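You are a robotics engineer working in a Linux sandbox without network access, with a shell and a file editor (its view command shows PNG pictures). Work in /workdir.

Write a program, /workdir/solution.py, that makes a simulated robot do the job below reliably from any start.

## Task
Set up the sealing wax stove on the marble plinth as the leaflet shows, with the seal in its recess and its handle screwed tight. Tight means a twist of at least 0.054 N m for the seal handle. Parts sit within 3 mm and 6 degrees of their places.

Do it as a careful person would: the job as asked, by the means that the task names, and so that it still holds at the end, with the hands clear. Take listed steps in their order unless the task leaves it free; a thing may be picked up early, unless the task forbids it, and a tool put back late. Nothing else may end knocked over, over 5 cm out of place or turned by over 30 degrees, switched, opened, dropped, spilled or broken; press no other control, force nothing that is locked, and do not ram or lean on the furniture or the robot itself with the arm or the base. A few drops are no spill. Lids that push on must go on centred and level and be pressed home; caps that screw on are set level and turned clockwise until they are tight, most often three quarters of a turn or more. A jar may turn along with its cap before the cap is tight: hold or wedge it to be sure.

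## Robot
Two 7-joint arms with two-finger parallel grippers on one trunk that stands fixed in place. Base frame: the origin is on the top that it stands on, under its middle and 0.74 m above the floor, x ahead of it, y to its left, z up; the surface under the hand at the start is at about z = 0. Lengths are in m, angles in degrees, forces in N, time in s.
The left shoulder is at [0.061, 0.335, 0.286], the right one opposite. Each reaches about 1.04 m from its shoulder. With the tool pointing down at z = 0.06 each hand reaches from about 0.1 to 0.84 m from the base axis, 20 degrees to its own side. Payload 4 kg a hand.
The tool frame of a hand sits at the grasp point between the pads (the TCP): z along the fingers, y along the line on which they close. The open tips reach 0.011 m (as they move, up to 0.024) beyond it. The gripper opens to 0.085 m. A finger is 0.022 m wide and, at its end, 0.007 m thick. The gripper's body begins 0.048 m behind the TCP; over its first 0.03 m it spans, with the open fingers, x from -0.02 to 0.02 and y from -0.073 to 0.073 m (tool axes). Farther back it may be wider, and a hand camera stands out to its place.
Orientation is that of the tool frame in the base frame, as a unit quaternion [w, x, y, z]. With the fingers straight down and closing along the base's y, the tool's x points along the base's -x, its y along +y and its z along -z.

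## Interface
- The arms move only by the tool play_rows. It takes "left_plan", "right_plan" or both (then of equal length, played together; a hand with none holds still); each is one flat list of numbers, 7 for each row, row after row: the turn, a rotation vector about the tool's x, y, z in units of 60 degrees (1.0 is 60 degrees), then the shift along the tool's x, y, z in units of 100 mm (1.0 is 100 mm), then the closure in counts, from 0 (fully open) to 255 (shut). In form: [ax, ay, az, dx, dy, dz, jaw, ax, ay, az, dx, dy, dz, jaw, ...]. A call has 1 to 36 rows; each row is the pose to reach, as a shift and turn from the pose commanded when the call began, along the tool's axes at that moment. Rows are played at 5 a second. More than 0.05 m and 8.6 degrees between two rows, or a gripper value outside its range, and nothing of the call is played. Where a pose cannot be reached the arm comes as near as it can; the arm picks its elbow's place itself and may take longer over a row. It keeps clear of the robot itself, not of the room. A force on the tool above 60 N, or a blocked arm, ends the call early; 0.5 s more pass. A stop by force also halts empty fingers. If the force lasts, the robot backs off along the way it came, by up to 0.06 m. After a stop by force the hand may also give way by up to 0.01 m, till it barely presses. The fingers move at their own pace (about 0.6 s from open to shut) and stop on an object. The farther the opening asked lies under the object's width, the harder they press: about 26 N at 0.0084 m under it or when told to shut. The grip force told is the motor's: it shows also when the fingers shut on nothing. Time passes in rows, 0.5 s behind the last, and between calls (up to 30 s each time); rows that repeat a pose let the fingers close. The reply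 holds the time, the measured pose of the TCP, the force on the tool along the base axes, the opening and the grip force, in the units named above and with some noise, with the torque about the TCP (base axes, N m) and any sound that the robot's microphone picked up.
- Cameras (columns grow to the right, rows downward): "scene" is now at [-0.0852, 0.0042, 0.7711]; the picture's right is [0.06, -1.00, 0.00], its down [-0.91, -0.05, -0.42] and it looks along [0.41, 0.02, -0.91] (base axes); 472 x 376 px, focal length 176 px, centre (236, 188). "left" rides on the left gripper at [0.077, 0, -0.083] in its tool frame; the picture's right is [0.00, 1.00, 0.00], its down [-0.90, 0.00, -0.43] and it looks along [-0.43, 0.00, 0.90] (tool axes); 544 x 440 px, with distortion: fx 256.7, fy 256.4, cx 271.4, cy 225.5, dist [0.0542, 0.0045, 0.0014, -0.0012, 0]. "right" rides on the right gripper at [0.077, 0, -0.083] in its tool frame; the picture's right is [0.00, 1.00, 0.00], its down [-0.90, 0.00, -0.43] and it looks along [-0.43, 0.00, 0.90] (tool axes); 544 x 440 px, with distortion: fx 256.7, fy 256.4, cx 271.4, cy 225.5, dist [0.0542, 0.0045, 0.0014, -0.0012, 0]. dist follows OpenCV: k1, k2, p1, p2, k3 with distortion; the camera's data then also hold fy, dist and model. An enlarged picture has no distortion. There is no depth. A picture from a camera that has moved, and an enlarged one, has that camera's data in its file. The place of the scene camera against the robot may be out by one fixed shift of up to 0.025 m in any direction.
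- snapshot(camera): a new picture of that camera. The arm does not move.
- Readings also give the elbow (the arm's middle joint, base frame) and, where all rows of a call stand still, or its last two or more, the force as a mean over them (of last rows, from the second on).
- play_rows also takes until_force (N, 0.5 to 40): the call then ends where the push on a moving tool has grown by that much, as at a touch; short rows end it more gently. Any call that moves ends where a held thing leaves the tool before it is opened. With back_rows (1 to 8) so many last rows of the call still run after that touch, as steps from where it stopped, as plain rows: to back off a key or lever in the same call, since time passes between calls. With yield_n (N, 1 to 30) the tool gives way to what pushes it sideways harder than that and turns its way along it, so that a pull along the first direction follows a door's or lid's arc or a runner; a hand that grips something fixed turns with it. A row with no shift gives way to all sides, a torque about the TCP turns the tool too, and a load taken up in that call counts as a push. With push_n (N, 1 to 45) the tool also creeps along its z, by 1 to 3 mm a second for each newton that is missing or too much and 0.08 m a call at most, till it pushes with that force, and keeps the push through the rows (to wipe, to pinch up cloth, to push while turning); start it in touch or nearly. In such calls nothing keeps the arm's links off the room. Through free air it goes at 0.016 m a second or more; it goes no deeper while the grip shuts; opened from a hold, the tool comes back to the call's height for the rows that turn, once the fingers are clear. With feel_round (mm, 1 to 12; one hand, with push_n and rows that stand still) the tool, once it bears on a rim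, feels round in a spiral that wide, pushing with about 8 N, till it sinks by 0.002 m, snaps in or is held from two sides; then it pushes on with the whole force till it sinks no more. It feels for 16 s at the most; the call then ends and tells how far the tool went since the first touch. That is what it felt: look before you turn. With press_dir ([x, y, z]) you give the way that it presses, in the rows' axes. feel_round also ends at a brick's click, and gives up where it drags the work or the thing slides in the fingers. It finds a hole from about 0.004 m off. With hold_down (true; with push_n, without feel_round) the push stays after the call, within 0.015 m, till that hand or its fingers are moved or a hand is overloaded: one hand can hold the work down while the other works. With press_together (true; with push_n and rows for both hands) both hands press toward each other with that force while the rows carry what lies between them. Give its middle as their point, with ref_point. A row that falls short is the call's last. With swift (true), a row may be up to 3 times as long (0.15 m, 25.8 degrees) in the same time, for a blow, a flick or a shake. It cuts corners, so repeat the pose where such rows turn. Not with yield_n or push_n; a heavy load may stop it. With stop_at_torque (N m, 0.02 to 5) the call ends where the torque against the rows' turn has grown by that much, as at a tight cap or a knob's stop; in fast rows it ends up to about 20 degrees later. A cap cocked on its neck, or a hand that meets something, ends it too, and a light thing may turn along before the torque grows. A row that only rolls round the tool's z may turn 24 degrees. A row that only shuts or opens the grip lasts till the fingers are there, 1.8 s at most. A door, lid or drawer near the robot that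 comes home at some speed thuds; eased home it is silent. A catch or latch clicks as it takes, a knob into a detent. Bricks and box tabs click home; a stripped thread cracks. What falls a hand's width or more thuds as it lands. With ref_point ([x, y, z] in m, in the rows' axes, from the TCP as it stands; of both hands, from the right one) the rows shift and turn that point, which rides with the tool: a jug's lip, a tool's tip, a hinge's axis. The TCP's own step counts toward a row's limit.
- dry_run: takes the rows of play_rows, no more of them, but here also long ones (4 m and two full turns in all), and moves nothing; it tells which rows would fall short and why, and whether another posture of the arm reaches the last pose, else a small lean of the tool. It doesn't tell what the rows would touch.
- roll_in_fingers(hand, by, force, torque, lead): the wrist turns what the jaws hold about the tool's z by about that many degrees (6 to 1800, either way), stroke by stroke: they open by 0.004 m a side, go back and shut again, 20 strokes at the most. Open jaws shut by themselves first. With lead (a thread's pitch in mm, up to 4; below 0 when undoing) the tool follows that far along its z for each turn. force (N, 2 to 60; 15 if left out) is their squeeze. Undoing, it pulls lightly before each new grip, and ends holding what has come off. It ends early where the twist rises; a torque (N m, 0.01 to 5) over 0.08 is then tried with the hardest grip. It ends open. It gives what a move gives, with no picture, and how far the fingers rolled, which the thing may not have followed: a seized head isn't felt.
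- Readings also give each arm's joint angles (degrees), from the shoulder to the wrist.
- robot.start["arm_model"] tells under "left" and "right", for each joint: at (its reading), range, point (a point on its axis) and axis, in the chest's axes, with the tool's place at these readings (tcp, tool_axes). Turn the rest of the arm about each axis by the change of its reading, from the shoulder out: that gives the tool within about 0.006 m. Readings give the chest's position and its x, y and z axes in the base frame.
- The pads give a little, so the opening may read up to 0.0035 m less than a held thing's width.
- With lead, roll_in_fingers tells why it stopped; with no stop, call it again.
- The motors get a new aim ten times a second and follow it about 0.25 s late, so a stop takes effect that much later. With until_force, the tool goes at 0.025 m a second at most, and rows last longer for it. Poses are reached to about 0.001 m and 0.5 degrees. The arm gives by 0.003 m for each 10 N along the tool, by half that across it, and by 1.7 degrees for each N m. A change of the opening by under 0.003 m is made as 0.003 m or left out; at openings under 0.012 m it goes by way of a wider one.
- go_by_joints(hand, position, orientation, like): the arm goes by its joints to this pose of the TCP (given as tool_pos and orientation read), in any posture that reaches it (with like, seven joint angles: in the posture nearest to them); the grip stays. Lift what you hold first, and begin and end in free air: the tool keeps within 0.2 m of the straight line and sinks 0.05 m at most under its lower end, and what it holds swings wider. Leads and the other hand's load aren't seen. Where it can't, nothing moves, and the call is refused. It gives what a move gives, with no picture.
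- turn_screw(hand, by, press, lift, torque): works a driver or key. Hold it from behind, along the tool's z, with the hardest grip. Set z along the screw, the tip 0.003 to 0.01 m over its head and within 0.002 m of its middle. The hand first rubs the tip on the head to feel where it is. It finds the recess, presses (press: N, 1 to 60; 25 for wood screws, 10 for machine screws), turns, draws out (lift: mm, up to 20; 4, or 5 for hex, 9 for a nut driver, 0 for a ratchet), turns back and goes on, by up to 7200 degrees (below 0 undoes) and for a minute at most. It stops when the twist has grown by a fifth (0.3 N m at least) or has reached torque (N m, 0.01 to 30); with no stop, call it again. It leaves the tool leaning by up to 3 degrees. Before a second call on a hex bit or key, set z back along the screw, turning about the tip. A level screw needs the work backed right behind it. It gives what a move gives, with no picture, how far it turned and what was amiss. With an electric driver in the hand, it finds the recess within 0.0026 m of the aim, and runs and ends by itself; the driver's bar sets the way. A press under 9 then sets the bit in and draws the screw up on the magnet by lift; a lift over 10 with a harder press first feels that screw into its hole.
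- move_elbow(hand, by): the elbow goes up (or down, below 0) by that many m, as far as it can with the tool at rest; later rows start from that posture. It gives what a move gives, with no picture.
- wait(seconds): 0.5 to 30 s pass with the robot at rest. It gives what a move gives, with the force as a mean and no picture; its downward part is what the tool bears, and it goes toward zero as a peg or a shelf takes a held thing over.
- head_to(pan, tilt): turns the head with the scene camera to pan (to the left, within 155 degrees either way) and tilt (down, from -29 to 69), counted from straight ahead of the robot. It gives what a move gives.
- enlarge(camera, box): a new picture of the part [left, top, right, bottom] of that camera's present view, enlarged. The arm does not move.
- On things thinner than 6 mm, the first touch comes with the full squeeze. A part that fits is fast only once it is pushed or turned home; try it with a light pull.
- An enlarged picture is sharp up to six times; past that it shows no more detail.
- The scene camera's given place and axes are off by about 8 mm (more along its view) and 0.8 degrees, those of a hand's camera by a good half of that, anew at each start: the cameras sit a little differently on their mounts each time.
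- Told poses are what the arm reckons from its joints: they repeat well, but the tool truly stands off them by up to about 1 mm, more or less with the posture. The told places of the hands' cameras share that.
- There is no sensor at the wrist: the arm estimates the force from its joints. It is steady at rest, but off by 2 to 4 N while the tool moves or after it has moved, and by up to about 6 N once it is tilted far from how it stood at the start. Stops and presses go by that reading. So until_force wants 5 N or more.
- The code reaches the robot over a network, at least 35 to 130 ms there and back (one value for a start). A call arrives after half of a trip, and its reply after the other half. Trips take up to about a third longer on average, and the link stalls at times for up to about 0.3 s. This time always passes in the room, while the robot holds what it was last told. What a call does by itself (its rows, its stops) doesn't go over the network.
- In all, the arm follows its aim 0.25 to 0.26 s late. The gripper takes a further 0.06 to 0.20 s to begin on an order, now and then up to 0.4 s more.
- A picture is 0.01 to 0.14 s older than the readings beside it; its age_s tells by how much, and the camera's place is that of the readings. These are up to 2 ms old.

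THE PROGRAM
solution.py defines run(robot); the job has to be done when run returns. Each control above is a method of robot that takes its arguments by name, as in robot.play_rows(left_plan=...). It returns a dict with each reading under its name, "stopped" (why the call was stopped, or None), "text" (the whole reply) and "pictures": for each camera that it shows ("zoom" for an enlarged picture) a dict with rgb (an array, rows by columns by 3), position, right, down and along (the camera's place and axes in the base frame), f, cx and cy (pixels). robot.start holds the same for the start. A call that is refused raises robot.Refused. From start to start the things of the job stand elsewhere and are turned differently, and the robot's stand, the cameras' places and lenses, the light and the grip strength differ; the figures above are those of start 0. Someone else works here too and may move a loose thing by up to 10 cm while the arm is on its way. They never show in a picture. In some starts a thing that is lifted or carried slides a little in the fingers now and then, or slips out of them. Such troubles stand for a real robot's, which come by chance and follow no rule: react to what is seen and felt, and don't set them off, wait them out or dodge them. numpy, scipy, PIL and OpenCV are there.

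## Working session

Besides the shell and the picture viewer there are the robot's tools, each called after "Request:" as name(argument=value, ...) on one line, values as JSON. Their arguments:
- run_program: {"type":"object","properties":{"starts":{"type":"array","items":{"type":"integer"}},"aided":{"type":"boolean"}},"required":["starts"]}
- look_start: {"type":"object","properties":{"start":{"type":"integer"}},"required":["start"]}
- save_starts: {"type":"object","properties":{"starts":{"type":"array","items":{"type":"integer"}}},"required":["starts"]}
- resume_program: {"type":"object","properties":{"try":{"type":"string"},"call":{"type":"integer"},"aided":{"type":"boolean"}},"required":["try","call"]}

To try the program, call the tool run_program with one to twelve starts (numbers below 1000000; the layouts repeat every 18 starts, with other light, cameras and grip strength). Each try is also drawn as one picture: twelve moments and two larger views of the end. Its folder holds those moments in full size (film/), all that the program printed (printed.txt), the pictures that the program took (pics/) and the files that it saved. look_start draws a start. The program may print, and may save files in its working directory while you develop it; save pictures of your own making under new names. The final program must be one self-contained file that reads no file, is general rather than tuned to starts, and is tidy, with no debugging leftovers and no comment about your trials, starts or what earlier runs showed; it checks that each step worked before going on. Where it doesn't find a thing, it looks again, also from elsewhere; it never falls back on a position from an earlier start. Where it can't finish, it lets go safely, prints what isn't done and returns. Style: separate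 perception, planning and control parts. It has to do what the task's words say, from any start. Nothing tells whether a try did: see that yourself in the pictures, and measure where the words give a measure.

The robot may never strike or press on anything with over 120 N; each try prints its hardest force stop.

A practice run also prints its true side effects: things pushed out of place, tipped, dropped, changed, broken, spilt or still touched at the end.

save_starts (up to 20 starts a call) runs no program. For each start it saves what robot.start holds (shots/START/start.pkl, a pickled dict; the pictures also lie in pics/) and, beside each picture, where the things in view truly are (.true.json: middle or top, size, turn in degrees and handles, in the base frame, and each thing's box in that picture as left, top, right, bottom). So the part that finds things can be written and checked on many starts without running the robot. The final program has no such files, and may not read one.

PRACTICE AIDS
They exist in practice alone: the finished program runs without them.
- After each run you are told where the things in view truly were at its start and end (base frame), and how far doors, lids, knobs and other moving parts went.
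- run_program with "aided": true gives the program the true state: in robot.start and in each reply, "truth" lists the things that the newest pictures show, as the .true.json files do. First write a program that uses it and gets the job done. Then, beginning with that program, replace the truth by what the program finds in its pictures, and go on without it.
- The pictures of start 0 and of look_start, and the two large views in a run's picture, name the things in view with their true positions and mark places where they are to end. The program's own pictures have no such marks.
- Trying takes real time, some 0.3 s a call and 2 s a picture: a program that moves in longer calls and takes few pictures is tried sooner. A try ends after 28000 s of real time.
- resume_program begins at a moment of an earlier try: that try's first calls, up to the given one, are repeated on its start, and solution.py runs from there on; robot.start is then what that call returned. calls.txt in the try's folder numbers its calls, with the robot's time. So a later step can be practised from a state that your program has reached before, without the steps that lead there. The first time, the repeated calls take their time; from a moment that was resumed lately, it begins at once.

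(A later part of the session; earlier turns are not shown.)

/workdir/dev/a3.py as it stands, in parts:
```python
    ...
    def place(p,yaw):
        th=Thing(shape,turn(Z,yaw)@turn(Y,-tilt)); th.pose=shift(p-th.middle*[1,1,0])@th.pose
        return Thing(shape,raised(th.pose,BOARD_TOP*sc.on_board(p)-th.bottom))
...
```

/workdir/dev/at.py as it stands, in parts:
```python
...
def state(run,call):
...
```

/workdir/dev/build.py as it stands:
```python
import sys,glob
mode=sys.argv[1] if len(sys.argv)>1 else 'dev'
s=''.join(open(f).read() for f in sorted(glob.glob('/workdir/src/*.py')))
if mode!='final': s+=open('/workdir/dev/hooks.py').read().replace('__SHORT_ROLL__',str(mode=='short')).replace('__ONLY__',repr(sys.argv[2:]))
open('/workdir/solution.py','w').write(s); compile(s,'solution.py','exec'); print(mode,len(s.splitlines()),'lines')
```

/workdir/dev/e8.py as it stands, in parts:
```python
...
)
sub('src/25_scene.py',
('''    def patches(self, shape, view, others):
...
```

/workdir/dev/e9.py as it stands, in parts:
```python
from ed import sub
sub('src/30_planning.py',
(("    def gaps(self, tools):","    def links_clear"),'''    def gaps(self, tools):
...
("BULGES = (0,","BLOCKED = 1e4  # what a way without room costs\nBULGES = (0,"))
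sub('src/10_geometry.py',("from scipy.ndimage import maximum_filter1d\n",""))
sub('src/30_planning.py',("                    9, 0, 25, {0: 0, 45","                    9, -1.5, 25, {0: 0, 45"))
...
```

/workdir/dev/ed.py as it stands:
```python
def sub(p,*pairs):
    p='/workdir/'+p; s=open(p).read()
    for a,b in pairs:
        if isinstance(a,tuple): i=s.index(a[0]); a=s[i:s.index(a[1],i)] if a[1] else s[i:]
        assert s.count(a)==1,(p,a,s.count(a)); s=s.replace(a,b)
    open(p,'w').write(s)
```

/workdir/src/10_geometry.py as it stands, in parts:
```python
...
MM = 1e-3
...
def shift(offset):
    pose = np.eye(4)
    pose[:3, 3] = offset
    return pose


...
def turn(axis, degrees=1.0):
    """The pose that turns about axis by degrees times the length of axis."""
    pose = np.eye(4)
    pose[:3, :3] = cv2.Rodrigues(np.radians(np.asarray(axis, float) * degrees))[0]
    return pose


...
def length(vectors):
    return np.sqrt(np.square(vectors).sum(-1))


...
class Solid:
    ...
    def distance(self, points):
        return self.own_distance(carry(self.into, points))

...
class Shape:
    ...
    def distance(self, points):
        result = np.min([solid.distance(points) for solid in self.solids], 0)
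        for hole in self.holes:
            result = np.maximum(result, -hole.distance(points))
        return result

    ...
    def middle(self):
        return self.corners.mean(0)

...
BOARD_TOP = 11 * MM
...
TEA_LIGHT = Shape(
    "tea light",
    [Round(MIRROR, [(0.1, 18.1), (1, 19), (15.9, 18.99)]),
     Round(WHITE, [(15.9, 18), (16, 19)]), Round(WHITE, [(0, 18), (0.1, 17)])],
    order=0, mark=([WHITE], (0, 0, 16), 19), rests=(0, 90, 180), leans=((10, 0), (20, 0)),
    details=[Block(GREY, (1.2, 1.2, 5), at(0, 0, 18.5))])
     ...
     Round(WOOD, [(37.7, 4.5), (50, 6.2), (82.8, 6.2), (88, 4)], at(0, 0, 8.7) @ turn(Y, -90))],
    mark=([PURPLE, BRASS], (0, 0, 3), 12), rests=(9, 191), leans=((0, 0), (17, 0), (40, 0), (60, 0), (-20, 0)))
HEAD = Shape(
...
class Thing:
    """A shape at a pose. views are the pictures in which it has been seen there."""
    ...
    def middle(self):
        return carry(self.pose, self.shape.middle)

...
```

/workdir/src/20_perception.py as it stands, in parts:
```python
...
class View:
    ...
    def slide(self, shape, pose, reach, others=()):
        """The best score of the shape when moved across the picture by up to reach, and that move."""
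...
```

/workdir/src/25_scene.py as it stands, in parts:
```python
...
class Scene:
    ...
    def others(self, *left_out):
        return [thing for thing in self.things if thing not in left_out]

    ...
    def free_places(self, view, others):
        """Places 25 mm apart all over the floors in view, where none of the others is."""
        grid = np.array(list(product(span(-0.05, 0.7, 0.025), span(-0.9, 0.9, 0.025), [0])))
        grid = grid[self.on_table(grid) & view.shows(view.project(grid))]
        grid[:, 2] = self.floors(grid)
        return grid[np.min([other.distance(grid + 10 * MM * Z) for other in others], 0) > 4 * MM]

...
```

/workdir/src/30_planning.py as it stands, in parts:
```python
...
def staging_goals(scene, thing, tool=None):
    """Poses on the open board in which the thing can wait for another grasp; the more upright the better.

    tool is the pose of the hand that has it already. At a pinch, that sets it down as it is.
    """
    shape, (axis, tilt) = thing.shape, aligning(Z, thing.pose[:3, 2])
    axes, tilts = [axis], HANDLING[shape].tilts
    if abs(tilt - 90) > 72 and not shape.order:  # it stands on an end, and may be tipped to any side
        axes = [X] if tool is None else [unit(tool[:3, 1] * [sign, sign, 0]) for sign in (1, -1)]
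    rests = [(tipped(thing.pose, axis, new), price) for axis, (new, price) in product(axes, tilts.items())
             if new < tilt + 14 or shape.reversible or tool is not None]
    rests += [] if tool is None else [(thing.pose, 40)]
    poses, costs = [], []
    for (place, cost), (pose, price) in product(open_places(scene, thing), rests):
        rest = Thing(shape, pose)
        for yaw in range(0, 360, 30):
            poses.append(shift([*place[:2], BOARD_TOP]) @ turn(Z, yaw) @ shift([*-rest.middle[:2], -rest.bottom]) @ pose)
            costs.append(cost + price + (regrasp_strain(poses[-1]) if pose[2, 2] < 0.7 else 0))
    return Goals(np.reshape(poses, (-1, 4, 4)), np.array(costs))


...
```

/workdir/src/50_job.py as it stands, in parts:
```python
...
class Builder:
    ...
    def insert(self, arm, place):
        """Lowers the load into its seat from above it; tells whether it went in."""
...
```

```bash
cd /workdir && cat src/50_job.py; cat dev/a5.py; cat dev/hooks.py
```

```text
# ======================================================================================
# The job: finding the parts, and setting them in their seats in the leaflet's order
# ======================================================================================

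THREAD_PITCH, TIGHT = 1.25, 0.15  # mm, N m
HOVER = 12 * MM  # how far a load clears its floor, or the rim of its seat
MOST_MISSES = 2  # of its seat, after which a part is set down and taken anew


class Watcher:
    """Keeps the scene true to what the hand cameras see."""

    def __init__(self, arms, scene):
        self.arms, self.scene = arms, scene
        self.plinth, self.seated = Thing(PLINTH, np.eye(4)), {}

    def survey(self, parts):
        """Looks over the table with both hands, and finds the board, the plinth and the parts."""
        wide = self.find_board()
        holders = [thing for thing in self.scene.things if thing.shape is HOLDER]
        for pillar, holder in zip([part for part in parts if part.shape is PILLAR], holders):
            self.scene.record(pillar, holder.pose @ at(0, 0, 2), [])
        order = [PILLAR, PLINTH, PLATE, TEA_LIGHT, SPOON, HANDLE, HEAD]
        things = sorted([self.plinth] + parts, key=lambda thing: order.index(thing.shape))
        for thing in [thing for thing in things if thing not in self.scene.things and not self.identify(thing, wide)]:
            thing.pose = self.scene.board.pose
            with suppress(Trouble):
                self.search(thing)

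    def find_board(self):
        """Calibrates the cameras and places the board; gives each arm's wide view."""
        pad_pictures = {arm: [arm.picture(FINGER_BOX)] for arm in self.arms}
        for offset in np.array([(0, 0, 0), (0.04, -0.05, 0), (0.04, 0.05, 0)]):
            wide = {}
            for arm in sorted(self.arms, key=lambda arm: abs(arm.pose[1, 3])):
                self.arms.travel(arm, vantage(TABLE_HALVES[arm.side] + offset, 0.43, lean=7))
            for arm in self.arms:
                picture = arm.picture(WIDE_BOX)
                pad_pictures[arm].append(arm.picture(FINGER_BOX))
                arm.camera = calibrate(pad_pictures[arm], board_blue(picture["rgb"]), arm.gap)
                wide[arm] = View(picture, arm.camera, arm.pose, arm.gap)
            if self.scene.find_board(list(wide.values())) > 0.28:
                return wide
        self.scene.board = None
        raise Trouble("the board isn't to be seen")

    def accept(self, thing, found, views):
        """Records a fit if the views bear it out, for which less will do where the thing was expected."""
        found = self.scene.right_way_round(thing.shape, found, views[-1])
        off, turned = thing.shape.misfit(thing.pose, found.pose)
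        expected = thing in self.scene.things and off + turned / 350 < 0.012
        others = self.scene.others(thing, *self.riders(thing))
        if not self.scene.is_real(thing.shape, found, views[-1], others, expected):
            return False
        self.scene.record(thing, found.pose, views)
        for part, place in self.seated.items():
            part.pose = self.plinth.pose @ place
        return True

    def riders(self, thing):
        return list(self.seated) if thing is self.plinth else []

    def identify(self, thing, wide):
        """Whether the thing is at one of the places that look like it in the arms' wide views."""
        shape, others, sightings = thing.shape, self.scene.others(thing, *self.riders(thing)), []
        for rough in self.scene.spot(shape, list(wide.values()), others)[:4]:
            middle = carry(rough, shape.middle)
            for arm in sorted(wide, key=lambda arm: length(arm.pose[:3, 3] - middle)):
                if box := arm.camera.box(arm.pose, middle, 1.25 * shape.radius + 15 * MM):
                    views = [arm.view(box)]
                    found = self.scene.recognise(shape, rough, views, others)
                    if found.support[0] > PLAIN and self.accept(thing, found, views):
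                        return True
                    sightings.append((found, views))
        return any(self.accept(thing, *sighting) for sighting in sorted(sightings, key=lambda s: -s[0].support[0]))

    def search(self, thing):
        """Looks for a thing that isn't where it was, from one lookout after another."""
        for side, tool in lookouts(self.arms.free_sides, thing.middle):
            arm = self.arms.take_turn(side)
            if self.arms.travel(arm, tool, WIDE_OPEN):
                arm.set_jaws(WIDE_OPEN)
                if self.identify(thing, {arm: arm.view(WIDE_BOX)}):
                    return
        raise Hopeless(f"the {thing.shape.name} isn't to be seen anywhere")

    def lose(self, thing):
        self.scene.things = self.scene.others(thing)

    def know(self, thing):
        if thing not in self.scene.things:
            self.search(thing)

    def locate(self, arm, part):
        """Places a part exactly, from close by."""
        views, others = [arm.look(part.middle, part.shape.radius + 25 * MM)], self.scene.others(part)
        if part in self.seated:
            self.sight_plinth(arm, views[0])
            return
        found = self.scene.settle(part.shape, part.pose, views, others)
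        if part.shape is HEAD or found.support[0] < PLAIN:
            if found.support[0] > 0.25 and length(carry(found.pose, part.shape.middle) - part.middle) < 7 * MM:
                views = part.views[-2:] + views
            unmoved = fit(part.shape, part.pose, views, (3, 3, 0.4, 0.5, 0.5, 3), 0, others)
            found = self.scene.recognise(part.shape, part.pose, views, others, unmoved)
        if found.support[-1] < 0.4 and self.identify(part, {arm: arm.view(WIDE_BOX)}):
            return
        if not self.accept(part, found, views):
            self.lose(part)
            raise Trouble("it is no longer where it was")

    def sight_plinth(self, arm, view):
        """Places the plinth exactly from a close view, unless the hand hides it there."""
        if view.edges(PLINTH, self.plinth.pose).weights.sum() < 25:
            return
        found = self.scene.settle(PLINTH, self.plinth.pose, [view], self.scene.others(self.plinth))
        if not self.accept(self.plinth, found, [view]):
            self.lose(self.plinth)
            self.identify(self.plinth, {arm: arm.view(WIDE_BOX)})
            raise Trouble("the plinth is no longer where it was")

    def sight_load(self, arm, view, just_taken=False):
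        """Finds how the load sits in the fingers."""
        arm.load.pose = fit_held(arm.load, arm.pose, view, self.scene.others(arm.load), just_taken)
        arm.grip = arm.grip._replace(pose=inverse(arm.load.pose) @ arm.pose)

    def observers(self, point, aslant=False):
        """Gives an arm that sees the point from close by, and then one from each other side in turn."""
        yield from [arm for arm in self.arms if length(arm.pose[:3, 3] - point) < 0.14 and not aslant]
        height, leans = (0.14, (25, 35)) if aslant else (0.19, (0, 15))
        for side, tool in vantages(self.arms.free_sides, point, point[2] + height, (90, -90, 0, 180), leans):
            arm = self.arms.take_turn(side)
            if self.arms.travel(arm, tool, WIDE_OPEN):
                yield arm

    def handle_height(self, handle):
        """How far the handle stands above its place on the stud, by a slanting look."""
        for arm in self.observers(handle.middle, aslant=True):
            view = arm.look(handle.middle, HANDLE.radius + 25 * MM)
            self.sight_plinth(arm, view)
            found = fit(HANDLE, handle.pose, [view], (0.3, 0.3, 5, 0.5, 0.5, 0.5), 5 * MM, self.scene.others(handle))
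            if found.support[0] > 0.3:
                return found.pose[2, 3] - handle.pose[2, 3]
        raise Trouble("it isn't to be seen on its stud")

    def is_seated(self, part):
        """Whether a part shows in its seat, at the first look or the second. If not, it counts as loose again."""
        views, others = [], self.scene.others(part)
        for arm in islice(self.observers(part.middle), 2):
            views.append(arm.look(part.middle, part.shape.radius + 35 * MM))
            self.sight_plinth(arm, views[-1])
            found = fit(part.shape, part.pose, views[-1:], (2, 2, 1, 4, 4, 4), 5 * MM, others)
            off, turned = part.shape.misfit(part.pose, self.scene.right_way_round(part.shape, found, views[-1]).pose)
            if found.support[0] > 0.3 and off < 2 * MM and turned < 4.5:
                return True
        del self.seated[part]
        if views:
            found = fit(part.shape, part.pose, views, (6, 6, 1.5, 12, 12, 12), 8 * MM, others)
            self.scene.record(part, found.pose, views)
        return False


class Builder:
    """Carries the steps out, checks each, and tries again where one has gone wrong."""

    def __init__(self, robot):
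        self.scene = Scene()
        self.arms = Arms(robot, self.scene)
        self.watcher = Watcher(self.arms, self.scene)
        self.plinth, self.seated = self.watcher.plinth, self.watcher.seated
        self.steps = {Thing(shape, np.eye(4)): place for shape, place in STEPS}
        self.bad_picks, self.misses, self.fruitless, self.tight = [], 0, 0, False

    def build(self):
        """Works through the steps, and goes back to any that a last look finds undone."""
        self.watcher.survey(list(self.steps))
        for _ in range(3):
            for part, place in self.steps.items():
                if part not in self.seated:
                    self.install(part, place)
            if all(self.watcher.is_seated(part) for part in self.steps if part.shape in (SPOON, PLATE)):
                return

    def install(self, part, place):
        self.bad_picks, self.misses, self.fruitless = [], 0, 0
        for _ in range(20):
            try:
                self.watcher.know(self.plinth)
                if part not in self.scene.things:
                    self.recover(part, place)
                elif part not in self.seated:
                    self.bring(part, place)
                elif part.shape is HANDLE:
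                    self.screw_in(self.fetch(part, place))
                if part in self.seated and self.is_done(part):
                    return
            except Hopeless:
                raise
            except Trouble as trouble:
                print(f"{part.shape.name}: {trouble}")
                if isinstance(trouble, Dropped):
                    self.watcher.lose(part)
                elif isinstance(trouble, Shifted):
                    self.misses = MOST_MISSES
        raise Hopeless(f"the {part.shape.name} won't go into its seat")

    def recover(self, part, place):
        """Finds a lost part again, which may have fallen right into its seat."""
        self.watcher.search(part)
        off, turned = part.shape.misfit(self.plinth.pose @ place, part.pose)
        if off < 5 * MM and turned < 5:
            self.seated[part], part.pose = place, self.plinth.pose @ place

    def is_done(self, part):
        if not self.watcher.is_seated(part):
            return False
        if part.shape is HANDLE:
            self.tight = self.tight and self.watcher.handle_height(part) < 2 * MM
            return self.tight
        return True

    def bring(self, part, place):
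        """One try at the seat. A part that is held badly for it, or keeps missing it, is set down instead."""
        arm = next((arm for arm in self.arms if arm.load), None)
        if not arm:
            arm = self.fetch(part, place)
            arm.move_to(raised(arm.pose, HANDLING[part.shape].depth * MM + HOVER))
        place = self.carry_to_seat(arm, place) if self.misses < MOST_MISSES else None
        if place is None:
            self.set_down(arm)
            return
        self.misses += 1
        if self.insert(arm, place):
            self.seated[part], part.pose = place, self.plinth.pose @ place
            if part.shape is HANDLE:
                self.screw_in(arm)
            else:
                self.let_go(arm, arm.grip.width)

    def plans(self, part, place):
        """Transfers of a lying part: to its seat, or else to where it can be taken anew."""
        def untried(transfer):
            return not any(side == transfer.side and effort(pick, part.pose @ transfer.grip.pose) < 0.05
                           for side, pick in self.bad_picks)

        def best(goals):
            return islice(filter(untried, transfers(self.scene, part, goals, joints)), 5)

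        joints = {arm.side: arm.joints for arm in self.arms}
        yield from best(seat_goals(part.shape, self.plinth.pose @ place))
        yield from best(staging_goals(self.scene, part))

    def fetch(self, part, place):
        """Goes to the part, looks at it from close by, and grips it. Gives the arm that has it."""
        looked_from = None
        for _ in range(5):
            for side, grip, _ in self.plans(part, place):
                arm, pick = self.arms.take_turn(side), part.pose @ grip.pose
                if looked_from == side and effort(arm.pose, pick @ STAND_OFF) < 0.06:
                    self.pick(arm, part, grip)
                    return arm
                if self.arms.travel(arm, pick @ STAND_OFF, grip.width + FINGER_PLAY, then=[pick]):
                    self.watcher.locate(arm, part)
                    looked_from = side
                    break
                self.bad_picks.append((side, pick))
            else:
                break
        if part not in self.seated:
            self.watcher.lose(part)
        self.bad_picks, self.fruitless = [], self.fruitless + 1
        raise (Trouble if self.fruitless < 3 else Hopeless)(f"no hand can get at the {part.shape.name}")

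    def pick(self, arm, part, grip):
        pick, arm.opening = part.pose @ grip.pose, grip.width + FINGER_PLAY
        arrived = arm.creep(pick @ at(0, 0, -55), pick, 10 * MM, 2 * MM)
        if arrived:
            arm.set_jaws(0)
        if not arrived or not arm.holds(grip.width):
            self.bad_picks.append((arm.side, pick))
            self.let_go(arm, grip.width)
            raise Trouble("the fingers didn't get hold of it")
        arm.load, arm.grip = part, grip._replace(pose=inverse(part.pose) @ arm.pose)
        self.watcher.sight_load(arm, arm.look(part.middle, part.shape.radius + 12 * MM), just_taken=True)

    def let_go(self, arm, width):
        arm.load = None
        arm.set_jaws(width + FINGER_PLAY)
        arm.move_to(arm.pose @ STAND_OFF)

    def carry_to(self, arm, goals, height):
        """Carries the load to so high above the best of the goals that it can get to, and gives that one."""
        self.arms.take_turn(arm.side)
        for transfer in islice(transfers(self.scene, arm.load, goals, {arm.side: arm.joints}, arm.grip), 4):
            put = transfer.goal @ arm.grip.pose
            if self.arms.travel(arm, raised(put, height), then=[put]):
                return transfer.goal
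        return None

    def carry_to_seat(self, arm, place):
        shape = arm.load.shape
        goal = self.carry_to(arm, seat_goals(shape, self.plinth.pose @ place), HANDLING[shape].depth * MM + HOVER)
        return None if goal is None else inverse(self.plinth.pose) @ goal

    def aim(self, arm, place):
        """The tool pose that seats the load, by a look at both it and the plinth."""
        part = arm.load
        between = (part.middle + carry(self.plinth.pose, place[:3, 3] * [1, 1, 0] + PLINTH_TOP * MM * Z)) / 2
        view = arm.look(between, max(55 * MM, part.shape.radius + 25 * MM))
        self.watcher.sight_load(arm, view)
        self.watcher.sight_plinth(arm, view)
        return self.plinth.pose @ place @ arm.grip.pose

    def insert(self, arm, place):
        """Lowers the load into its seat from above it; tells whether it went in."""
        depth, press = HANDLING[arm.load.shape].depth * MM, HANDLING[arm.load.shape].press * MM
        put = self.aim(arm, place)
        if effort(raised(put, depth + HOVER), arm.pose) > 0.03 or lean_of(put) > HANDLING[arm.load.shape].lean + 3:
            raise Trouble("it or the plinth has shifted")
        if arm.creep(raised(put, depth + HOVER), raised(put, depth + 7 * MM), 10 * MM, 2 * MM):
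            put = self.aim(arm, place)
            if arm.creep(raised(put, depth + 6 * MM), raised(put, -press), 2 * MM, press + depth / 2):
                return True
            if arm.pose[2, 3] - put[2, 3] < depth + 5 * MM:
                arm.feel_way_in()
            if arm.pose[2, 3] - put[2, 3] < depth / 2:
                return True
        arm.move_to(raised(put, depth + HOVER))
        return False

    def set_down(self, arm):
        """Sets the load down on the open board, to take it anew."""
        part = arm.load
        goal = self.carry_to(arm, staging_goals(self.scene, part, arm.pose), HOVER)
        if goal is None:
            self.misses = 0
            raise Trouble("there is no room to set it down")
        self.watcher.sight_load(arm, arm.look(part.middle, part.shape.radius + 12 * MM))
        put = goal @ arm.grip.pose
        if effort(raised(put, HOVER), arm.pose) > 0.04:
            raise Trouble("it has turned in the fingers")
        arm.creep(raised(put, HOVER), raised(put, -8 * MM), 2 * MM, 14 * MM)
        self.let_go(arm, arm.grip.width)
        part.views, self.bad_picks, self.misses = [], [], 0
        self.watcher.locate(arm, part)

    def screw_in(self, arm):
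        """Rolls the held handle down its stud until the twist rises."""
        handle, arm.load = arm.load, None
        self.tight = arm.roll_till_tight(THREAD_PITCH, TIGHT)
        self.seated[handle], handle.pose = SCREWED_HOME, self.plinth.pose @ SCREWED_HOME
        self.let_go(arm, arm.grip.width)

    def withdraw(self):
        """Lays down whatever is still held, and takes both hands clear."""
        for arm in self.arms:
            with suppress(Trouble):
                if arm.load:
                    self.set_down(arm)
        for arm in self.arms:
            with suppress(Trouble):
                self.arms.park(arm)

    def undone(self):
        loose = [part.shape.name for part in self.steps if part not in self.seated]
        return [f"seating the {name}" for name in loose] + ([] if self.tight else ["tightening the seal handle"])


def run(robot):
    builder = Builder(robot)
    try:
        builder.build()
    except Trouble as trouble:
        print(f"Stopped: {trouble}")
    builder.withdraw()
    undone = builder.undone()
    print(f"Not done: {'; '.join(undone)}." if undone else "The stove is set up and the seal's handle is tight.")
from at import *
sc,T,arms,V,P=state('025_start140',54)
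th=[t for t in T if t.shape is TEA_LIGHT][0]; O=sc.others(th); ims=[]
R=sc.spot(TEA_LIGHT,[V[23]],O)
for r in R[:8]: print(carry(r,TEA_LIGHT.middle)/MM,round(angle_between(r[:3,2],Z)),V[23].slide(TEA_LIGHT,r,1*MM)[0])
true=shift([.292,.047,.035]); print('true',V[23].slide(TEA_LIGHT,true,10*MM))
ims.append(draw(V[23],[(TEA_LIGHT,r) for r in R[:4]],1,O))
f=sc.recognise(TEA_LIGHT,R[0],[V[24]],O); print(f.support,carry(f.pose,TEA_LIGHT.middle)/MM,angle_between(f.pose[:3,2],Z)); ims.append(draw(V[24],[(TEA_LIGHT,f.pose)],1,O))
f=sc.recognise(TEA_LIGHT,f.pose,[V[28]],O); print(f.support,carry(f.pose,TEA_LIGHT.middle)/MM,angle_between(f.pose[:3,2],Z)); ims.append(draw(V[28],[(TEA_LIGHT,f.pose)],1,O))
sc,T,arms,V,P=state('025_start141',378)
th=[t for t in T if t.shape is SPOON][0]; O=sc.others(th)
for w,k in ((94,95),(96,97),(108,109)):
    R=sc.spot(SPOON,[V[w]],O); print(len(R),carry(R[0],SPOON.middle)/MM,angle_between(R[0][:3,2],Z))
    f=sc.recognise(SPOON,R[0],[V[k]],O); print(f.support,carry(f.pose,SPOON.middle)/MM,angle_between(f.pose[:3,2],Z)); ims.append(draw(V[k],[(SPOON,f.pose)],1,O))
grid(ims,'v.png',cols=3,size=(600,488))


# ---------------------------------------------------------------- development hooks
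import pickle as _pickle, time as _time, traceback as _tb
_LOG, _TRACE, _ST = [], [], dict(depth=0, t=0.0, truth=[], fits=[], pics=0)
_NAMES = {'plinth': 'marble plinth', 'pillar': 'brass pillar', 'plate': 'stove plate', 'spoon': 'melting spoon', 'seal head': 'square seal head'}
_SHORT_ROLL = __SHORT_ROLL__
_ONLY = __ONLY__
_DROPS = {w.split('=')[0]: int(w.split('=')[1]) for w in _ONLY if '=' in w}; _ONLY = [w for w in _ONLY if '=' not in w]
def _say(text):
    _TRACE.append(f"{_ST['t']:6.1f} c{len(_LOG):<3d} p{_ST['pics']:<3d}" + ' ' * _ST['depth'] + text)
def _r(v, n=1): return str([round(float(x), n) for x in np.ravel(v)]).replace(' ', '')
class _Recorder:
    def __init__(s, robot): s._r, s.start, s.Refused = robot, robot.start, robot.Refused
    def __getattr__(s, name):
        def call(**kw):
            if name == 'roll_in_fingers' and _SHORT_ROLL: kw['by'] = 100
            try: r = getattr(s._r, name)(**kw)
            except s.Refused as e:
                _LOG.append((name, kw, str(e))); _say(f'REFUSED {name} {e}'); raise
            k = dict(r)
            if k.get('pictures'): k['pictures'] = {n: {a: b for a, b in p.items() if a != 'rgb'} for n, p in k['pictures'].items()}
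            _ST['pics'] += name == 'enlarge'
            _LOG.append((name, kw, k)); _ST['t'] = r.get('time_s', _ST['t']); _ST['truth'] = r.get('truth', _ST['truth'])
            if name == 'dry_run' and 'every row is in reach' not in r: _say('DRY ' + r['text'][:230].replace('\n', ' '))
            if r.get('stopped') and 'changed by as much' not in r['stopped']: _say(f"STOP {name} {r['stopped'][:150]}")
            for key in r:
                if 'sound' in key or 'heard' in key: _say(f'SOUND {key} {r[key]}')
            if name == 'roll_in_fingers': _say(f"rolled {r.get('fingers rolled')} strokes {r.get('strokes')}")
            if name == 'go_by_joints':
                off = np.array(r[kw['hand'] + '_joint angles']) - kw['like']
                if abs(off).max() > 4: _say(f'POSTURE off {_r(off, 0)}')
            return r
        return call
def _truth(thing):
    c = [t for t in _ST['truth'] if t['name'] == _NAMES.get(thing.shape.name, thing.shape.name)]
    if not c: return ''
    t = min(c, key=lambda t: length(np.array(t['centre']) - thing.middle))
    return f" err{_r((thing.middle - t['centre']) / MM)} tilt {angle_between(thing.pose[:3, 2], Z):.0f}/{t['tilt']}"
def _delta(shape, a, b):
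    return f"d{_r((carry(b, shape.middle) - carry(a, shape.middle)) / MM)} r{_r(rotation_vector(b @ inverse(a)))}"
def _name(a): return a.shape.name if isinstance(a, Thing) else a.side if isinstance(a, Arm) else None
def _wrap(cls, name, after=None, before=None, enter=False):
    f = getattr(cls, name)
    def g(self, *a, **k):
        head = name + '(' + ','.join(filter(None, map(_name, a))) + ')'
        pre = before(self, *a, **k) if before else None
        if enter: _say(head)
        _ST['depth'] += enter; t0 = _time.process_time()
        try: r = f(self, *a, **k)
        except Trouble as e:
            if not getattr(e, 'told', 0): _say(f'{head} TROUBLE {e}'); e.told = 1
            raise
        finally: _ST['depth'] -= enter
        if after: _say(f'{head} {after(self, r, pre, *a, **k)}' + (f' cpu{_time.process_time() - t0:.1f}' if _time.process_time() - t0 > 1.5 else ''))
        return r
    setattr(cls, name, g)
_fit, _calibrate = fit, calibrate
def fit(*a, **k):
    r = _fit(*a, **k); _ST['fits'] = _ST['fits'][-20:] + [r]; return r
def calibrate(*a):
    r = _calibrate(*a); d = inverse(CAMERA_MOUNT) @ r.mount; _say(f'calibrate {_r(d[:3, 3] / MM)} {_r(rotation_vector(d), 2)}'); return r
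def _pd(side, T):
    return f"{_r(T[:3, 3] / MM, 0)} lean{lean_of(T):.0f}"
_wrap(Scene, 'find_board', lambda s, r, p, *a: f'{r:.2f} {_r(s.board.pose[:3, 3] / MM)}')
_wrap(Watcher, 'accept', lambda s, r, p, th, found, views: f"{'ok' if r else 'NO'} s{_r(found.support, 2)} " + (_delta(th.shape, p, found.pose) if p is not None else _r(carry(found.pose, th.shape.middle) / MM)) + _truth(Thing(th.shape, found.pose)),
      lambda s, th, *a: th.pose.copy() if th in s.scene.things else None)
_wrap(Watcher, 'sight_load', lambda s, r, p, arm, *a, **k: f"s{_r([_ST['fits'][-16].support[0], max(f.support[0] for f in _ST['fits'][-15:])], 2)} {_delta(arm.load.shape, p, arm.load.pose)} gap{arm.gap / MM:.1f}" + _truth(arm.load), lambda s, arm, *a, **k: arm.load.pose.copy())
_wrap(Watcher, 'is_seated', lambda s, r, p, part: f"{'ok' if r else 'NO'} s{_r(_ST['fits'][-1].support, 2)} {_delta(part.shape, s.plinth.pose @ p, _ST['fits'][-1].pose)}" + _truth(part), lambda s, part: s.seated[part])
_wrap(Watcher, 'handle_height', lambda s, r, p, part: f"{r / MM:.1f} s{_r(_ST['fits'][-1].support, 2)}" + _truth(part))
_wrap(Arms, 'travel', lambda s, r, p, arm, target, *a, **k: f"{'ok' if r else 'NO'} {_pd(arm.side, target)} j{_r(arm.joints, 0)}")
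_wrap(Arm, 'creep', lambda s, r, p, via, target, *a: f"{'ok' if r else 'NO'} left{_r((s.pose - target)[:3, 3] / MM)}")
_wrap(Arm, 'feel_way_in', lambda s, r, p: f"went{_r((s.pose - p)[:3, 3] / MM)}", lambda s: s.pose)
for _n in ('search', 'identify', 'locate'): _wrap(Watcher, _n, enter=True)
for _n in ('install', 'fetch', 'insert', 'set_down', 'screw_in', 'withdraw'): _wrap(Builder, _n, enter=True)
if _DROPS:  # stress test: let the load fall somewhere on its way
    _travel, _left = Arms.travel, {}
    def _dropping(s, arm, target, opening=None, then=()):
        part = arm.load
        if part and then and _left.setdefault(part, _DROPS.get(part.shape.name.split()[-1], 0)) > 0:
            router = s.router(arm, 0)
            way = next(filter(None, (router.route(arm.joints, e, 0) for e in end_postures(arm.chain, arm.side, arm.joints, target, then))), None)
            if way:
                _left[part] -= 1; way = np.array([arm.joints] + way); rng = np.random.default_rng(int(_ST['t'] * 100))
                run = np.r_[0, np.cumsum(length(np.diff(way, axis=0)))]; cut = min(run[-1], rng.uniform(0.1, 1.15) * run[-1])
                for q in way[1:][run[1:] < cut]: arm.move_joints(q)
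                arm.move_joints(np.array([np.interp(cut, run, c) for c in way.T]))
                _say(f'DROP {part.shape.name} at {_r(part.middle / MM, 0)} bottom {part.bottom / MM:.0f}')
                arm.opening = min(85, arm.grip.width + 22); arm.call('play_rows', **arm.rows([arm.pose] * 4))
                arm.call('play_rows', **arm.rows(line(arm.pose, raised(arm.pose, 0.03)))); arm.set_jaws(0)
        return _travel(s, arm, target, opening, then)
    Arms.travel = _dropping
if _SHORT_ROLL:
    Builder.is_done = lambda s, part: s.watcher.is_seated(part)
if _ONLY:
    def _build(s):
        s.watcher.survey(list(s.steps))
        for part, place in s.steps.items():
            if part.shape.name.split()[-1] in _ONLY: s.install(part, place)
    Builder.build = _build
_run = run
def run(robot):
    start = {k: v for k, v in robot.start.items() if k != 'pictures'}
    try: _run(_Recorder(robot))
    except Exception: _say(_tb.format_exc()); print(_tb.format_exc()[-600:])
    finally:
        _say(f'END cpu {_time.process_time():.0f}')
        if type(robot).__name__ != 'Replay':
            _pickle.dump((start, _LOG), open('log.pkl', 'wb')); open('trace.txt', 'w').write('\n'.join(_TRACE) + '\n')
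```

```bash
cd /workdir/dev && cat > a6.py <<'E'
from at import *
sc,T,arms,V,P=state('025_start140',54)
th=[t for t in T if t.shape is TEA_LIGHT][0]; O=sc.others(th)
v=V[23]
G=sc.free_places(v,O)
true=np.array([.292,.047,.035])
near=G[length((G-true)[:,:2])<0.04]
for g in near: 
    s,o=v.slide(TEA_LIGHT,shift(g),0.6*TEA_LIGHT.radius); print(g/MM,round(s,2),o/MM)
allS=sorted([(v.slide(TEA_LIGHT,shift(g),0.6*TEA_LIGHT.radius)[0],tuple(g/MM)) for g in G],reverse=True)[:8]
print(allS, TEA_LIGHT.radius)
print([ (o.shape.name, o.middle/MM) for o in O])
E
python a6.py
```

```text
[275.  25.  35.] 0.23 [-1.78 10.42  0.36]
[275.  50.  35.] 0.23 [-3.31 -8.72  0.85]
[275.  75.  35.] 0.3 [-3.34 -5.24  0.83]
[300.  25.  35.] 0.18 [ -6.57 -12.03   1.65]
[300.  75.  35.] 0.22 [-8.28 -5.19  2.01]
[325.  25.  35.] 0.24 [ 8.16  5.11 -1.98]
[325.  50.  35.] 0.31 [ 8.1  11.85 -2.01]
[(np.float64(0.4387443828036528), (np.float64(200.0), np.float64(275.0), np.float64(0.0))), (np.float64(0.39171646928936193), (np.float64(500.0), np.float64(-250.0), np.float64(0.0))), (np.float64(0.36531305013440263), (np.float64(300.00000000000006), np.float64(-25.00000000000002), np.float64(35.0))), (np.float64(0.35546731152344224), (np.float64(325.0), np.float64(-49.99999999999993), np.float64(35.0))), (np.float64(0.35395070325521655), (np.float64(325.0), np.float64(75.00000000000007), np.float64(35.0))), (np.float64(0.33439448129732985), (np.float64(200.0), np.float64(-150.00000000000003), np.float64(0.0))), (np.float64(0.3086615955194863), (np.float64(325.0), np.float64(50.00000000000004), np.float64(35.0))), (np.float64(0.2999668993340938), (np.float64(174.99999999999997), np.float64(-199.99999999999994), np.float64(0.0)))] 0.02066656462833407
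[('pillar holder', array([262.43, 276.19,  16.66])), ('pillar holder', array([262.38, 336.19,  16.69])), ('pillar holder', array([332.43, 276.24,  16.68])), ('pillar holder', array([332.38, 336.24,  16.7 ])), ('plate stand', array([362.48, 196.26,  16.65])), ('spoon rest', array([ 372.77, -223.73,   16.46])), ('peg', array([ 266.76, -211.8 ,   16.94])), ('pillar', array([262.24, 276.18,  45.66])), ('pillar', array([262.2 , 336.18,  45.69])), ('pillar', array([332.24, 276.23,  45.68])), ('pillar', array([332.2 , 336.23,  45.7 ])), ('plinth', array([296.86,   3.55,  25.64])), ('plate', array([358.3 , 194.33,  27.06])), ('spoon', array([ 484.85, -218.39,   14.07])), ('seal handle', array([ 171.71, -231.41,   17.9 ])), ('seal head', array([ 216.77, -273.95,   24.44]))]
```

```bash
cd /workdir && python - <<'E'
import sys; sys.path.insert(0,'dev')
from ed import sub
sub('src/25_scene.py',("other.distance(grid + 10 * MM * Z) for other in others], 0) > 4 * MM]","other.distance(grid + 14 * MM * Z) for other in others], 0) > 4 * MM]"))
sub('src/10_geometry.py',("(40, 0), (60, 0), (-20, 0)))","(40, 0), (60, 0), (78, 0), (-20, 0)))"))
sub('src/30_planning.py',("""        rest = Thing(shape, pose)
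        for yaw in range(0, 360, 30):
            poses.append(shift([*place[:2], BOARD_TOP]) @ turn(Z, yaw) @ shift([*-rest.middle[:2], -rest.bottom]) @ pose)
""","""        rest = Thing(shape, pose)
        centred = shift([*-rest.middle[:2], -rest.bottom]) @ pose
        for yaw in range(0, 360, 30):
            poses.append(shift([*place[:2], BOARD_TOP]) @ turn(Z, yaw) @ centred)
"""))
E
awk 'length>120{print FILENAME": "FNR}' src/*.py; cat dev/at.py; cd dev; time python a5.py
```

```text
"""state(run, call): the run's own program replayed up to that call; gives (module, builder). Cached states hold plain data."""
import replay,pickle,os,sys
from env import *
from rec import shots
SH={v.name:v for v in vars(S).values() if isinstance(v,Shape)}
def state(run,call):
    f=f'/tmp/state_{run}_{call}.pkl'
    if not os.path.exists(f):
        keep=sys.modules['sol']; m=replay.module(run); B=[]; init=m.Builder.__init__
        m.Builder.__init__=lambda s,r:(init(s,r),B.append(s))[0]
        replay.play(m,run,call); b=B[0]; sys.modules['sol']=keep
        T=b.scene.things+[t for t in [b.plinth,*b.steps] if t not in b.scene.things]
        pickle.dump(dict(board=b.scene.board.pose,leaflet=(b.scene.leaflet.shape.solids[0].half,b.scene.leaflet.shape.solids[0].frame,b.scene.leaflet.pose),things=[(t.shape.name,t.pose,t in b.scene.things,t in b.seated) for t in T],
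            arms={a.side:dict(q=a.joints,mount=a.camera.mount,blue=a.camera.blue,load=T.index(a.load) if a.load else None,grip=a.grip and tuple(a.grip)) for a in b.arms}),open(f,'wb'))
    d=pickle.load(open(f,'rb')); sc=Scene(); sc.board=Thing(BOARD,d['board']); h,fr,lp=d['leaflet']; sc.leaflet=Thing(Shape('leaflet',[Block(WHITE,h*2/MM,fr)]),lp)
    T=[Thing(SH[n],p) for n,p,k,s in d['things']]; sc.things=[t for t,r in zip(T,d['things']) if r[2]]
    P=shots(run)
    class L:
        def __getitem__(s,k): p=P[k]; a=d['arms'][p['side']]; return View(p['pic'],Camera(a['mount'],a['blue']),p['tool'],p['gap'])
    return sc,T,d['arms'],L(),P
[293.19  48.21  38.62] 0 0.5455019239602669
[188.43 276.89  10.73] 0 0.5272545031075258
[ 499.9  -245.01    7.98] 0 0.32705382385403686
[344.69 353.48  30.75] 90 0.2592150929726548
[256.14 306.78  27.46] 90 0.271670441987337
[342.64 184.79  28.35] 90 0.19536436681323927
true (np.float64(0.5563542665408397), array([ 0.,  0., -0.]))
[0.0] [292.77  48.23  37.  ] 0.00016206414022627367
[0.0] [292.77  48.23  37.  ] 0.0001240383556392586
1 [352.37 -94.01  62.31] 78.00000000002436
[np.float64(0.6558730540463139)] [351.57 -93.17  59.67] 79.0811749614736
1 [353.96 -95.93  70.94] 78.00000000002436
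[np.float64(0.5760475132427751)] [351.33 -93.1   62.26] 79.38021514829094
1 [352.94 -93.77  64.04] 78.00000000002436
[np.float64(0.7317291431646232)] [352.74 -91.51  62.65] 79.7855809247709
real	0m39.059s
user	0m38.705s
sys	0m0.371s
```

View /workdir/dev/v.png

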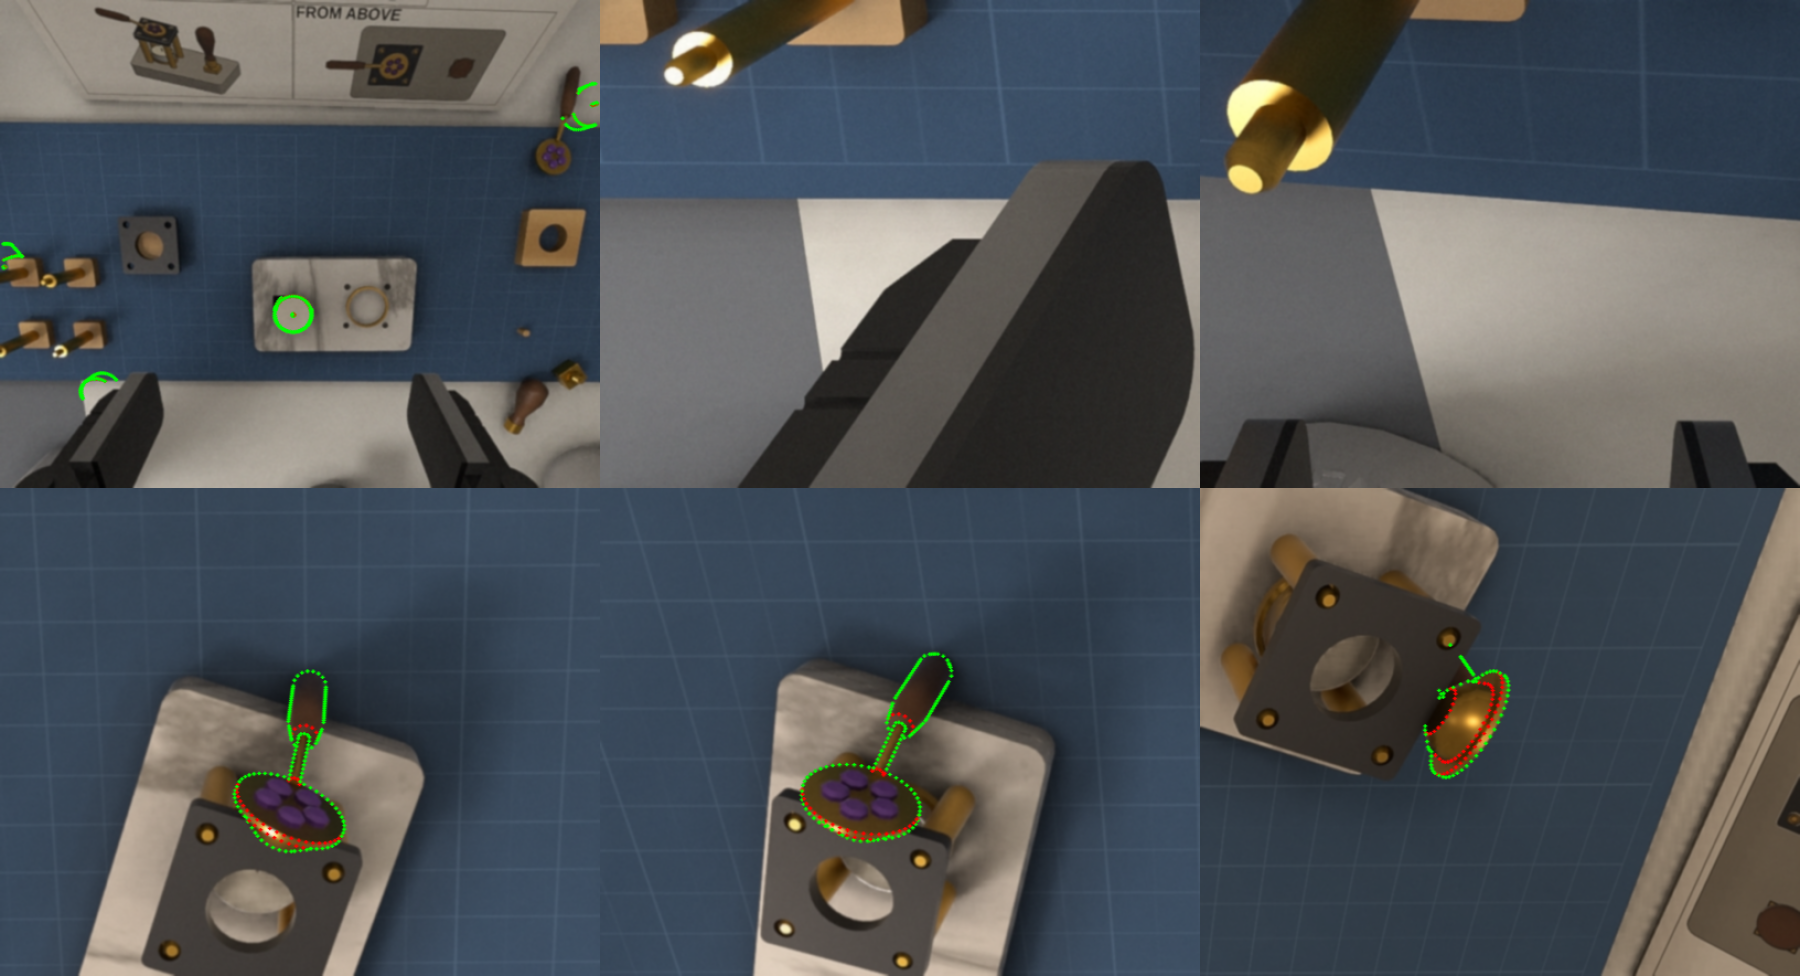

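```bash
cd /workdir/dev && (time python z1.py $(cd ../runs; ls -d 02[01]*) > /tmp/z1.txt 2>&1 &  time python t8.py 0 5 11 > /tmp/t8.txt 2>&1; wait); cat /tmp/z1.txt | cut -c1-200; tail -40 /tmp/t8.txt | cut -c1-200; cat resume.py
```

```text
112 | p9 tilt0 z19 s0.83 (old 0.86) wrong0.18 | p15 tilt0 z19 s0.81 (old 0.85) wrong0.18
116 | p9 tilt0 z19 s0.80 (old 0.84) wrong0.12 | p13 tilt0 z19 s0.79 (old 0.84) wrong0.19
117 | p9 tilt0 z8 s0.62 (old 0.63) wrong0.38 | p13 tilt0 z19 s0.53 (old 0.55) wrong0.34
123 | p9 tilt0 z19 s0.77 (old 0.82) wrong0.17 | p19 tilt0 z20 s0.81 (old 0.85) wrong0.21
124 | p9 tilt0 z8 s0.63 (old 0.61) wrong0.20 | p13 tilt0 z19 s0.51 (old 0.54) wrong0.45
125 | p9 tilt0 z19 s0.81 (old 0.85) wrong0.23 | p13 tilt0 z19 s0.82 (old 0.86) wrong0.18
108 | p9 tilt0 z19 s0.80 (old 0.83) wrong0.30 | p17 tilt0 z19 s0.81 (old 0.86) wrong0.19
109 | p17 tilt0 z19 s0.67 (old 0.7) wrong0.58 | p21 tilt0 z19 s0.63 (old 0.67) wrong0.26
110 | p10 tilt0 z19 s0.61 (old 0.64) wrong0.48 | p19 tilt0 z19 s0.57 (old 0.6) wrong0.26
111 | p10 tilt0 z19 s0.81 (old 0.65) wrong0.17 | p14 tilt0 z19 s0.82 (old 0.86) wrong0.21
113 | p9 tilt0 z19 s0.80 (old 0.84) wrong0.34 | p13 tilt0 z19 s0.83 (old 0.86) wrong0.17
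114 | p9 tilt0 z19 s0.81 (old 0.85) wrong0.18 | p14 tilt0 z19 s0.83 (old 0.86) wrong0.21
115 | p9 tilt1 z19 s0.63 (old 0.67) wrong0.45 | p13 tilt3 z19 s0.68 (old 0.68) wrong0.24
118 | p9 tilt0 z19 s0.81 (old 0.86) wrong0.12 | p13 tilt0 z19 s0.80 (old 0.85) wrong0.17
119 | p9 tilt0 z19 s0.81 (old 0.85) wrong0.15 | p13 tilt0 z19 s0.80 (old 0.85) wrong0.18
120 | p15 tilt0 z19 s0.81 (old 0.85) wrong0.15 | p20 tilt0 z19 s0.80 (old 0.85) wrong0.19
121 | p15 tilt0 z19 s0.80 (old 0.85) wrong0.17 | p19 tilt0 z19 s0.82 (old 0.86) wrong0.17
122 | p9 tilt0 z19 s0.65 (old 0.68) wrong0.46 | p17 tilt0 z19 s0.64 (old 0.68) wrong0.29
0
   pillar seat t0>0 r w12 l10 l10 c[0. 0.] ['1h2s g20', '1h2s g8 b41/46'] 5.0s
   pillar seat t0>0 l w12 l20 l20 c[0. 0.] ['2h6s g20', '1h3s g20', '6h8s g8 b45/62 cpu1.4'] 4.4s
   handle stage t84>0 l w29 l30 l54 c[0.1 0. ] ['2h5s g18', '2h10s g10 b25/30 cpu2.2'] 2.1s
   total 111 rrllllrlll hops 31 24 cpu 15
5
   pillar seat t0>0 l w12 l10 l10 c[0. 0.] ['1h3s g20', '6h7s g7 b39/54 cpu1.1'] 4.5s
   pillar seat t0>0 l w12 l10 l10 c[0. 0.] ['1h4s g20', '7h9s g8 b42/62 cpu1.4'] 4.4s
   l head seat t0>0 l w24 l10 l10 c[0.3 1.1] ['1h4s g20', '9h15s g19', '2h5s g10 b40/48'] 0.4s
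   handle stage t84>84 l w29 l20 l20 c[0. 0.] ['1h1s g20', '2h4s g10 b21/24'] 1.5s
   handle stage t84>0 r w29 l40 l44 c[0.1 0. ] ['2h7s g20', '5h10s g20', '4h9s g10 b24/29 cpu2.4'] 1.5s
   total 145 llllllrllrr hops 46 31 cpu 16
11
   pillar seat t0>0 r w12 l10 l10 c[0. 0.] ['1h2s g20', '1h2s g7 b42/46'] 4.4s
   pillar seat t0>0 l w12 l10 l10 c[0. 0.] ['1h3s g20', '7h8s g7 b58/94'] 4.0s
   spoon  seat t10>0 r w12 l10 l19 c[0.1 0. ] ['2h6s g20', '1h4s g20', '3h11s g10 b47/102 cpu1.7'] 0.0s
   l head stage t127>90 l w24 l1 l37 c[0.  0.4] ['2h7s g20', '2h6s g20', '3h5s g10 b24/27 cpu1.5'] 1.1s
   l head stage t90>15 l w24 l30 l45 c[0.1 0.1] ['4h6s g8 cpu1.9', '6h8s g9 b22/29 cpu2.0'] 0.9s
   handle stage t85>0 r w29 l30 l55 c[0.1 0. ] ['2h7s g20', '2h8s g20', '5h8s g8 b27/40 cpu2.6'] 2.0s
   total 137 rrllllrlllrr hops 37 29 cpu 18
"""python resume.py RUN CALL: a build that takes up that try's state after CALL calls"""
from at import *
import subprocess,base64
run,call=sys.argv[1],int(sys.argv[2]); sc,T,arms,V,P=state(run,call); d=pickle.load(open(f'/tmp/state_{run}_{call}.pkl','rb'))
new=Scene(); new.find_board([V[3],V[5]]); b=new.leaflet.shape.solids[0]; d['leaflet']=(b.half,b.frame,new.leaflet.pose)
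subprocess.run(['python','/workdir/dev/build.py',*(sys.argv[3:] or ['dev'])])
open('/workdir/solution.py','a').write(f'''
import base64 as _b64
_D = _pickle.loads(_b64.b64decode({base64.b64encode(pickle.dumps(d))!r}))
def _survey(s, parts):
    sc = s.scene; sc.board = Thing(BOARD, _D['board']); h, fr, lp = _D['leaflet']; sc.leaflet = Thing(Shape('leaflet', [Block(WHITE, h * 2 / MM, fr)]), lp)
    sc.things = [Thing(shape, sc.board.pose @ place) for shape, place in FITTINGS]
    rows = sorted([r for r in _D['things'] if r[0] in [t.shape.name for t in [s.plinth] + parts]], key=lambda r: (r[0] != 'plinth', not r[3])); free = list(zip(parts, [p for _, p in STEPS]))
    for name, pose, known, seated in rows:
        if name == 'plinth': th = s.plinth
        else:
            th, place = min([f for f in free if f[0].shape.name == name], key=lambda f: length((s.plinth.pose @ f[1] - pose)[:2, 3]) * seated); free = [f for f in free if f[0] is not th]
            if seated: s.seated[th] = inverse(s.plinth.pose) @ pose
        th.pose = pose
        if known: sc.things.append(th)
    for arm in s.arms: a = _D['arms'][arm.side]; arm.camera = Camera(a['mount'], a['blue'])
Watcher.survey = _survey
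_init = Arm.__init__
def _arm(s, robot, side, readings):
    readings.setdefault('arm_model', _pickle.loads(_b64.b64decode({base64.b64encode(pickle.dumps(pickle.load(open(f"/workdir/runs/{run}/log.pkl","rb"))[0]["arm_model"]))!r}))); _init(s, robot, side, readings)
Arm.__init__ = _arm
''')
real	1m57.543s
user	2m7.713s
sys	0m1.678s

real	2m14.859s
user	2m0.018s
sys	0m0.665s
```

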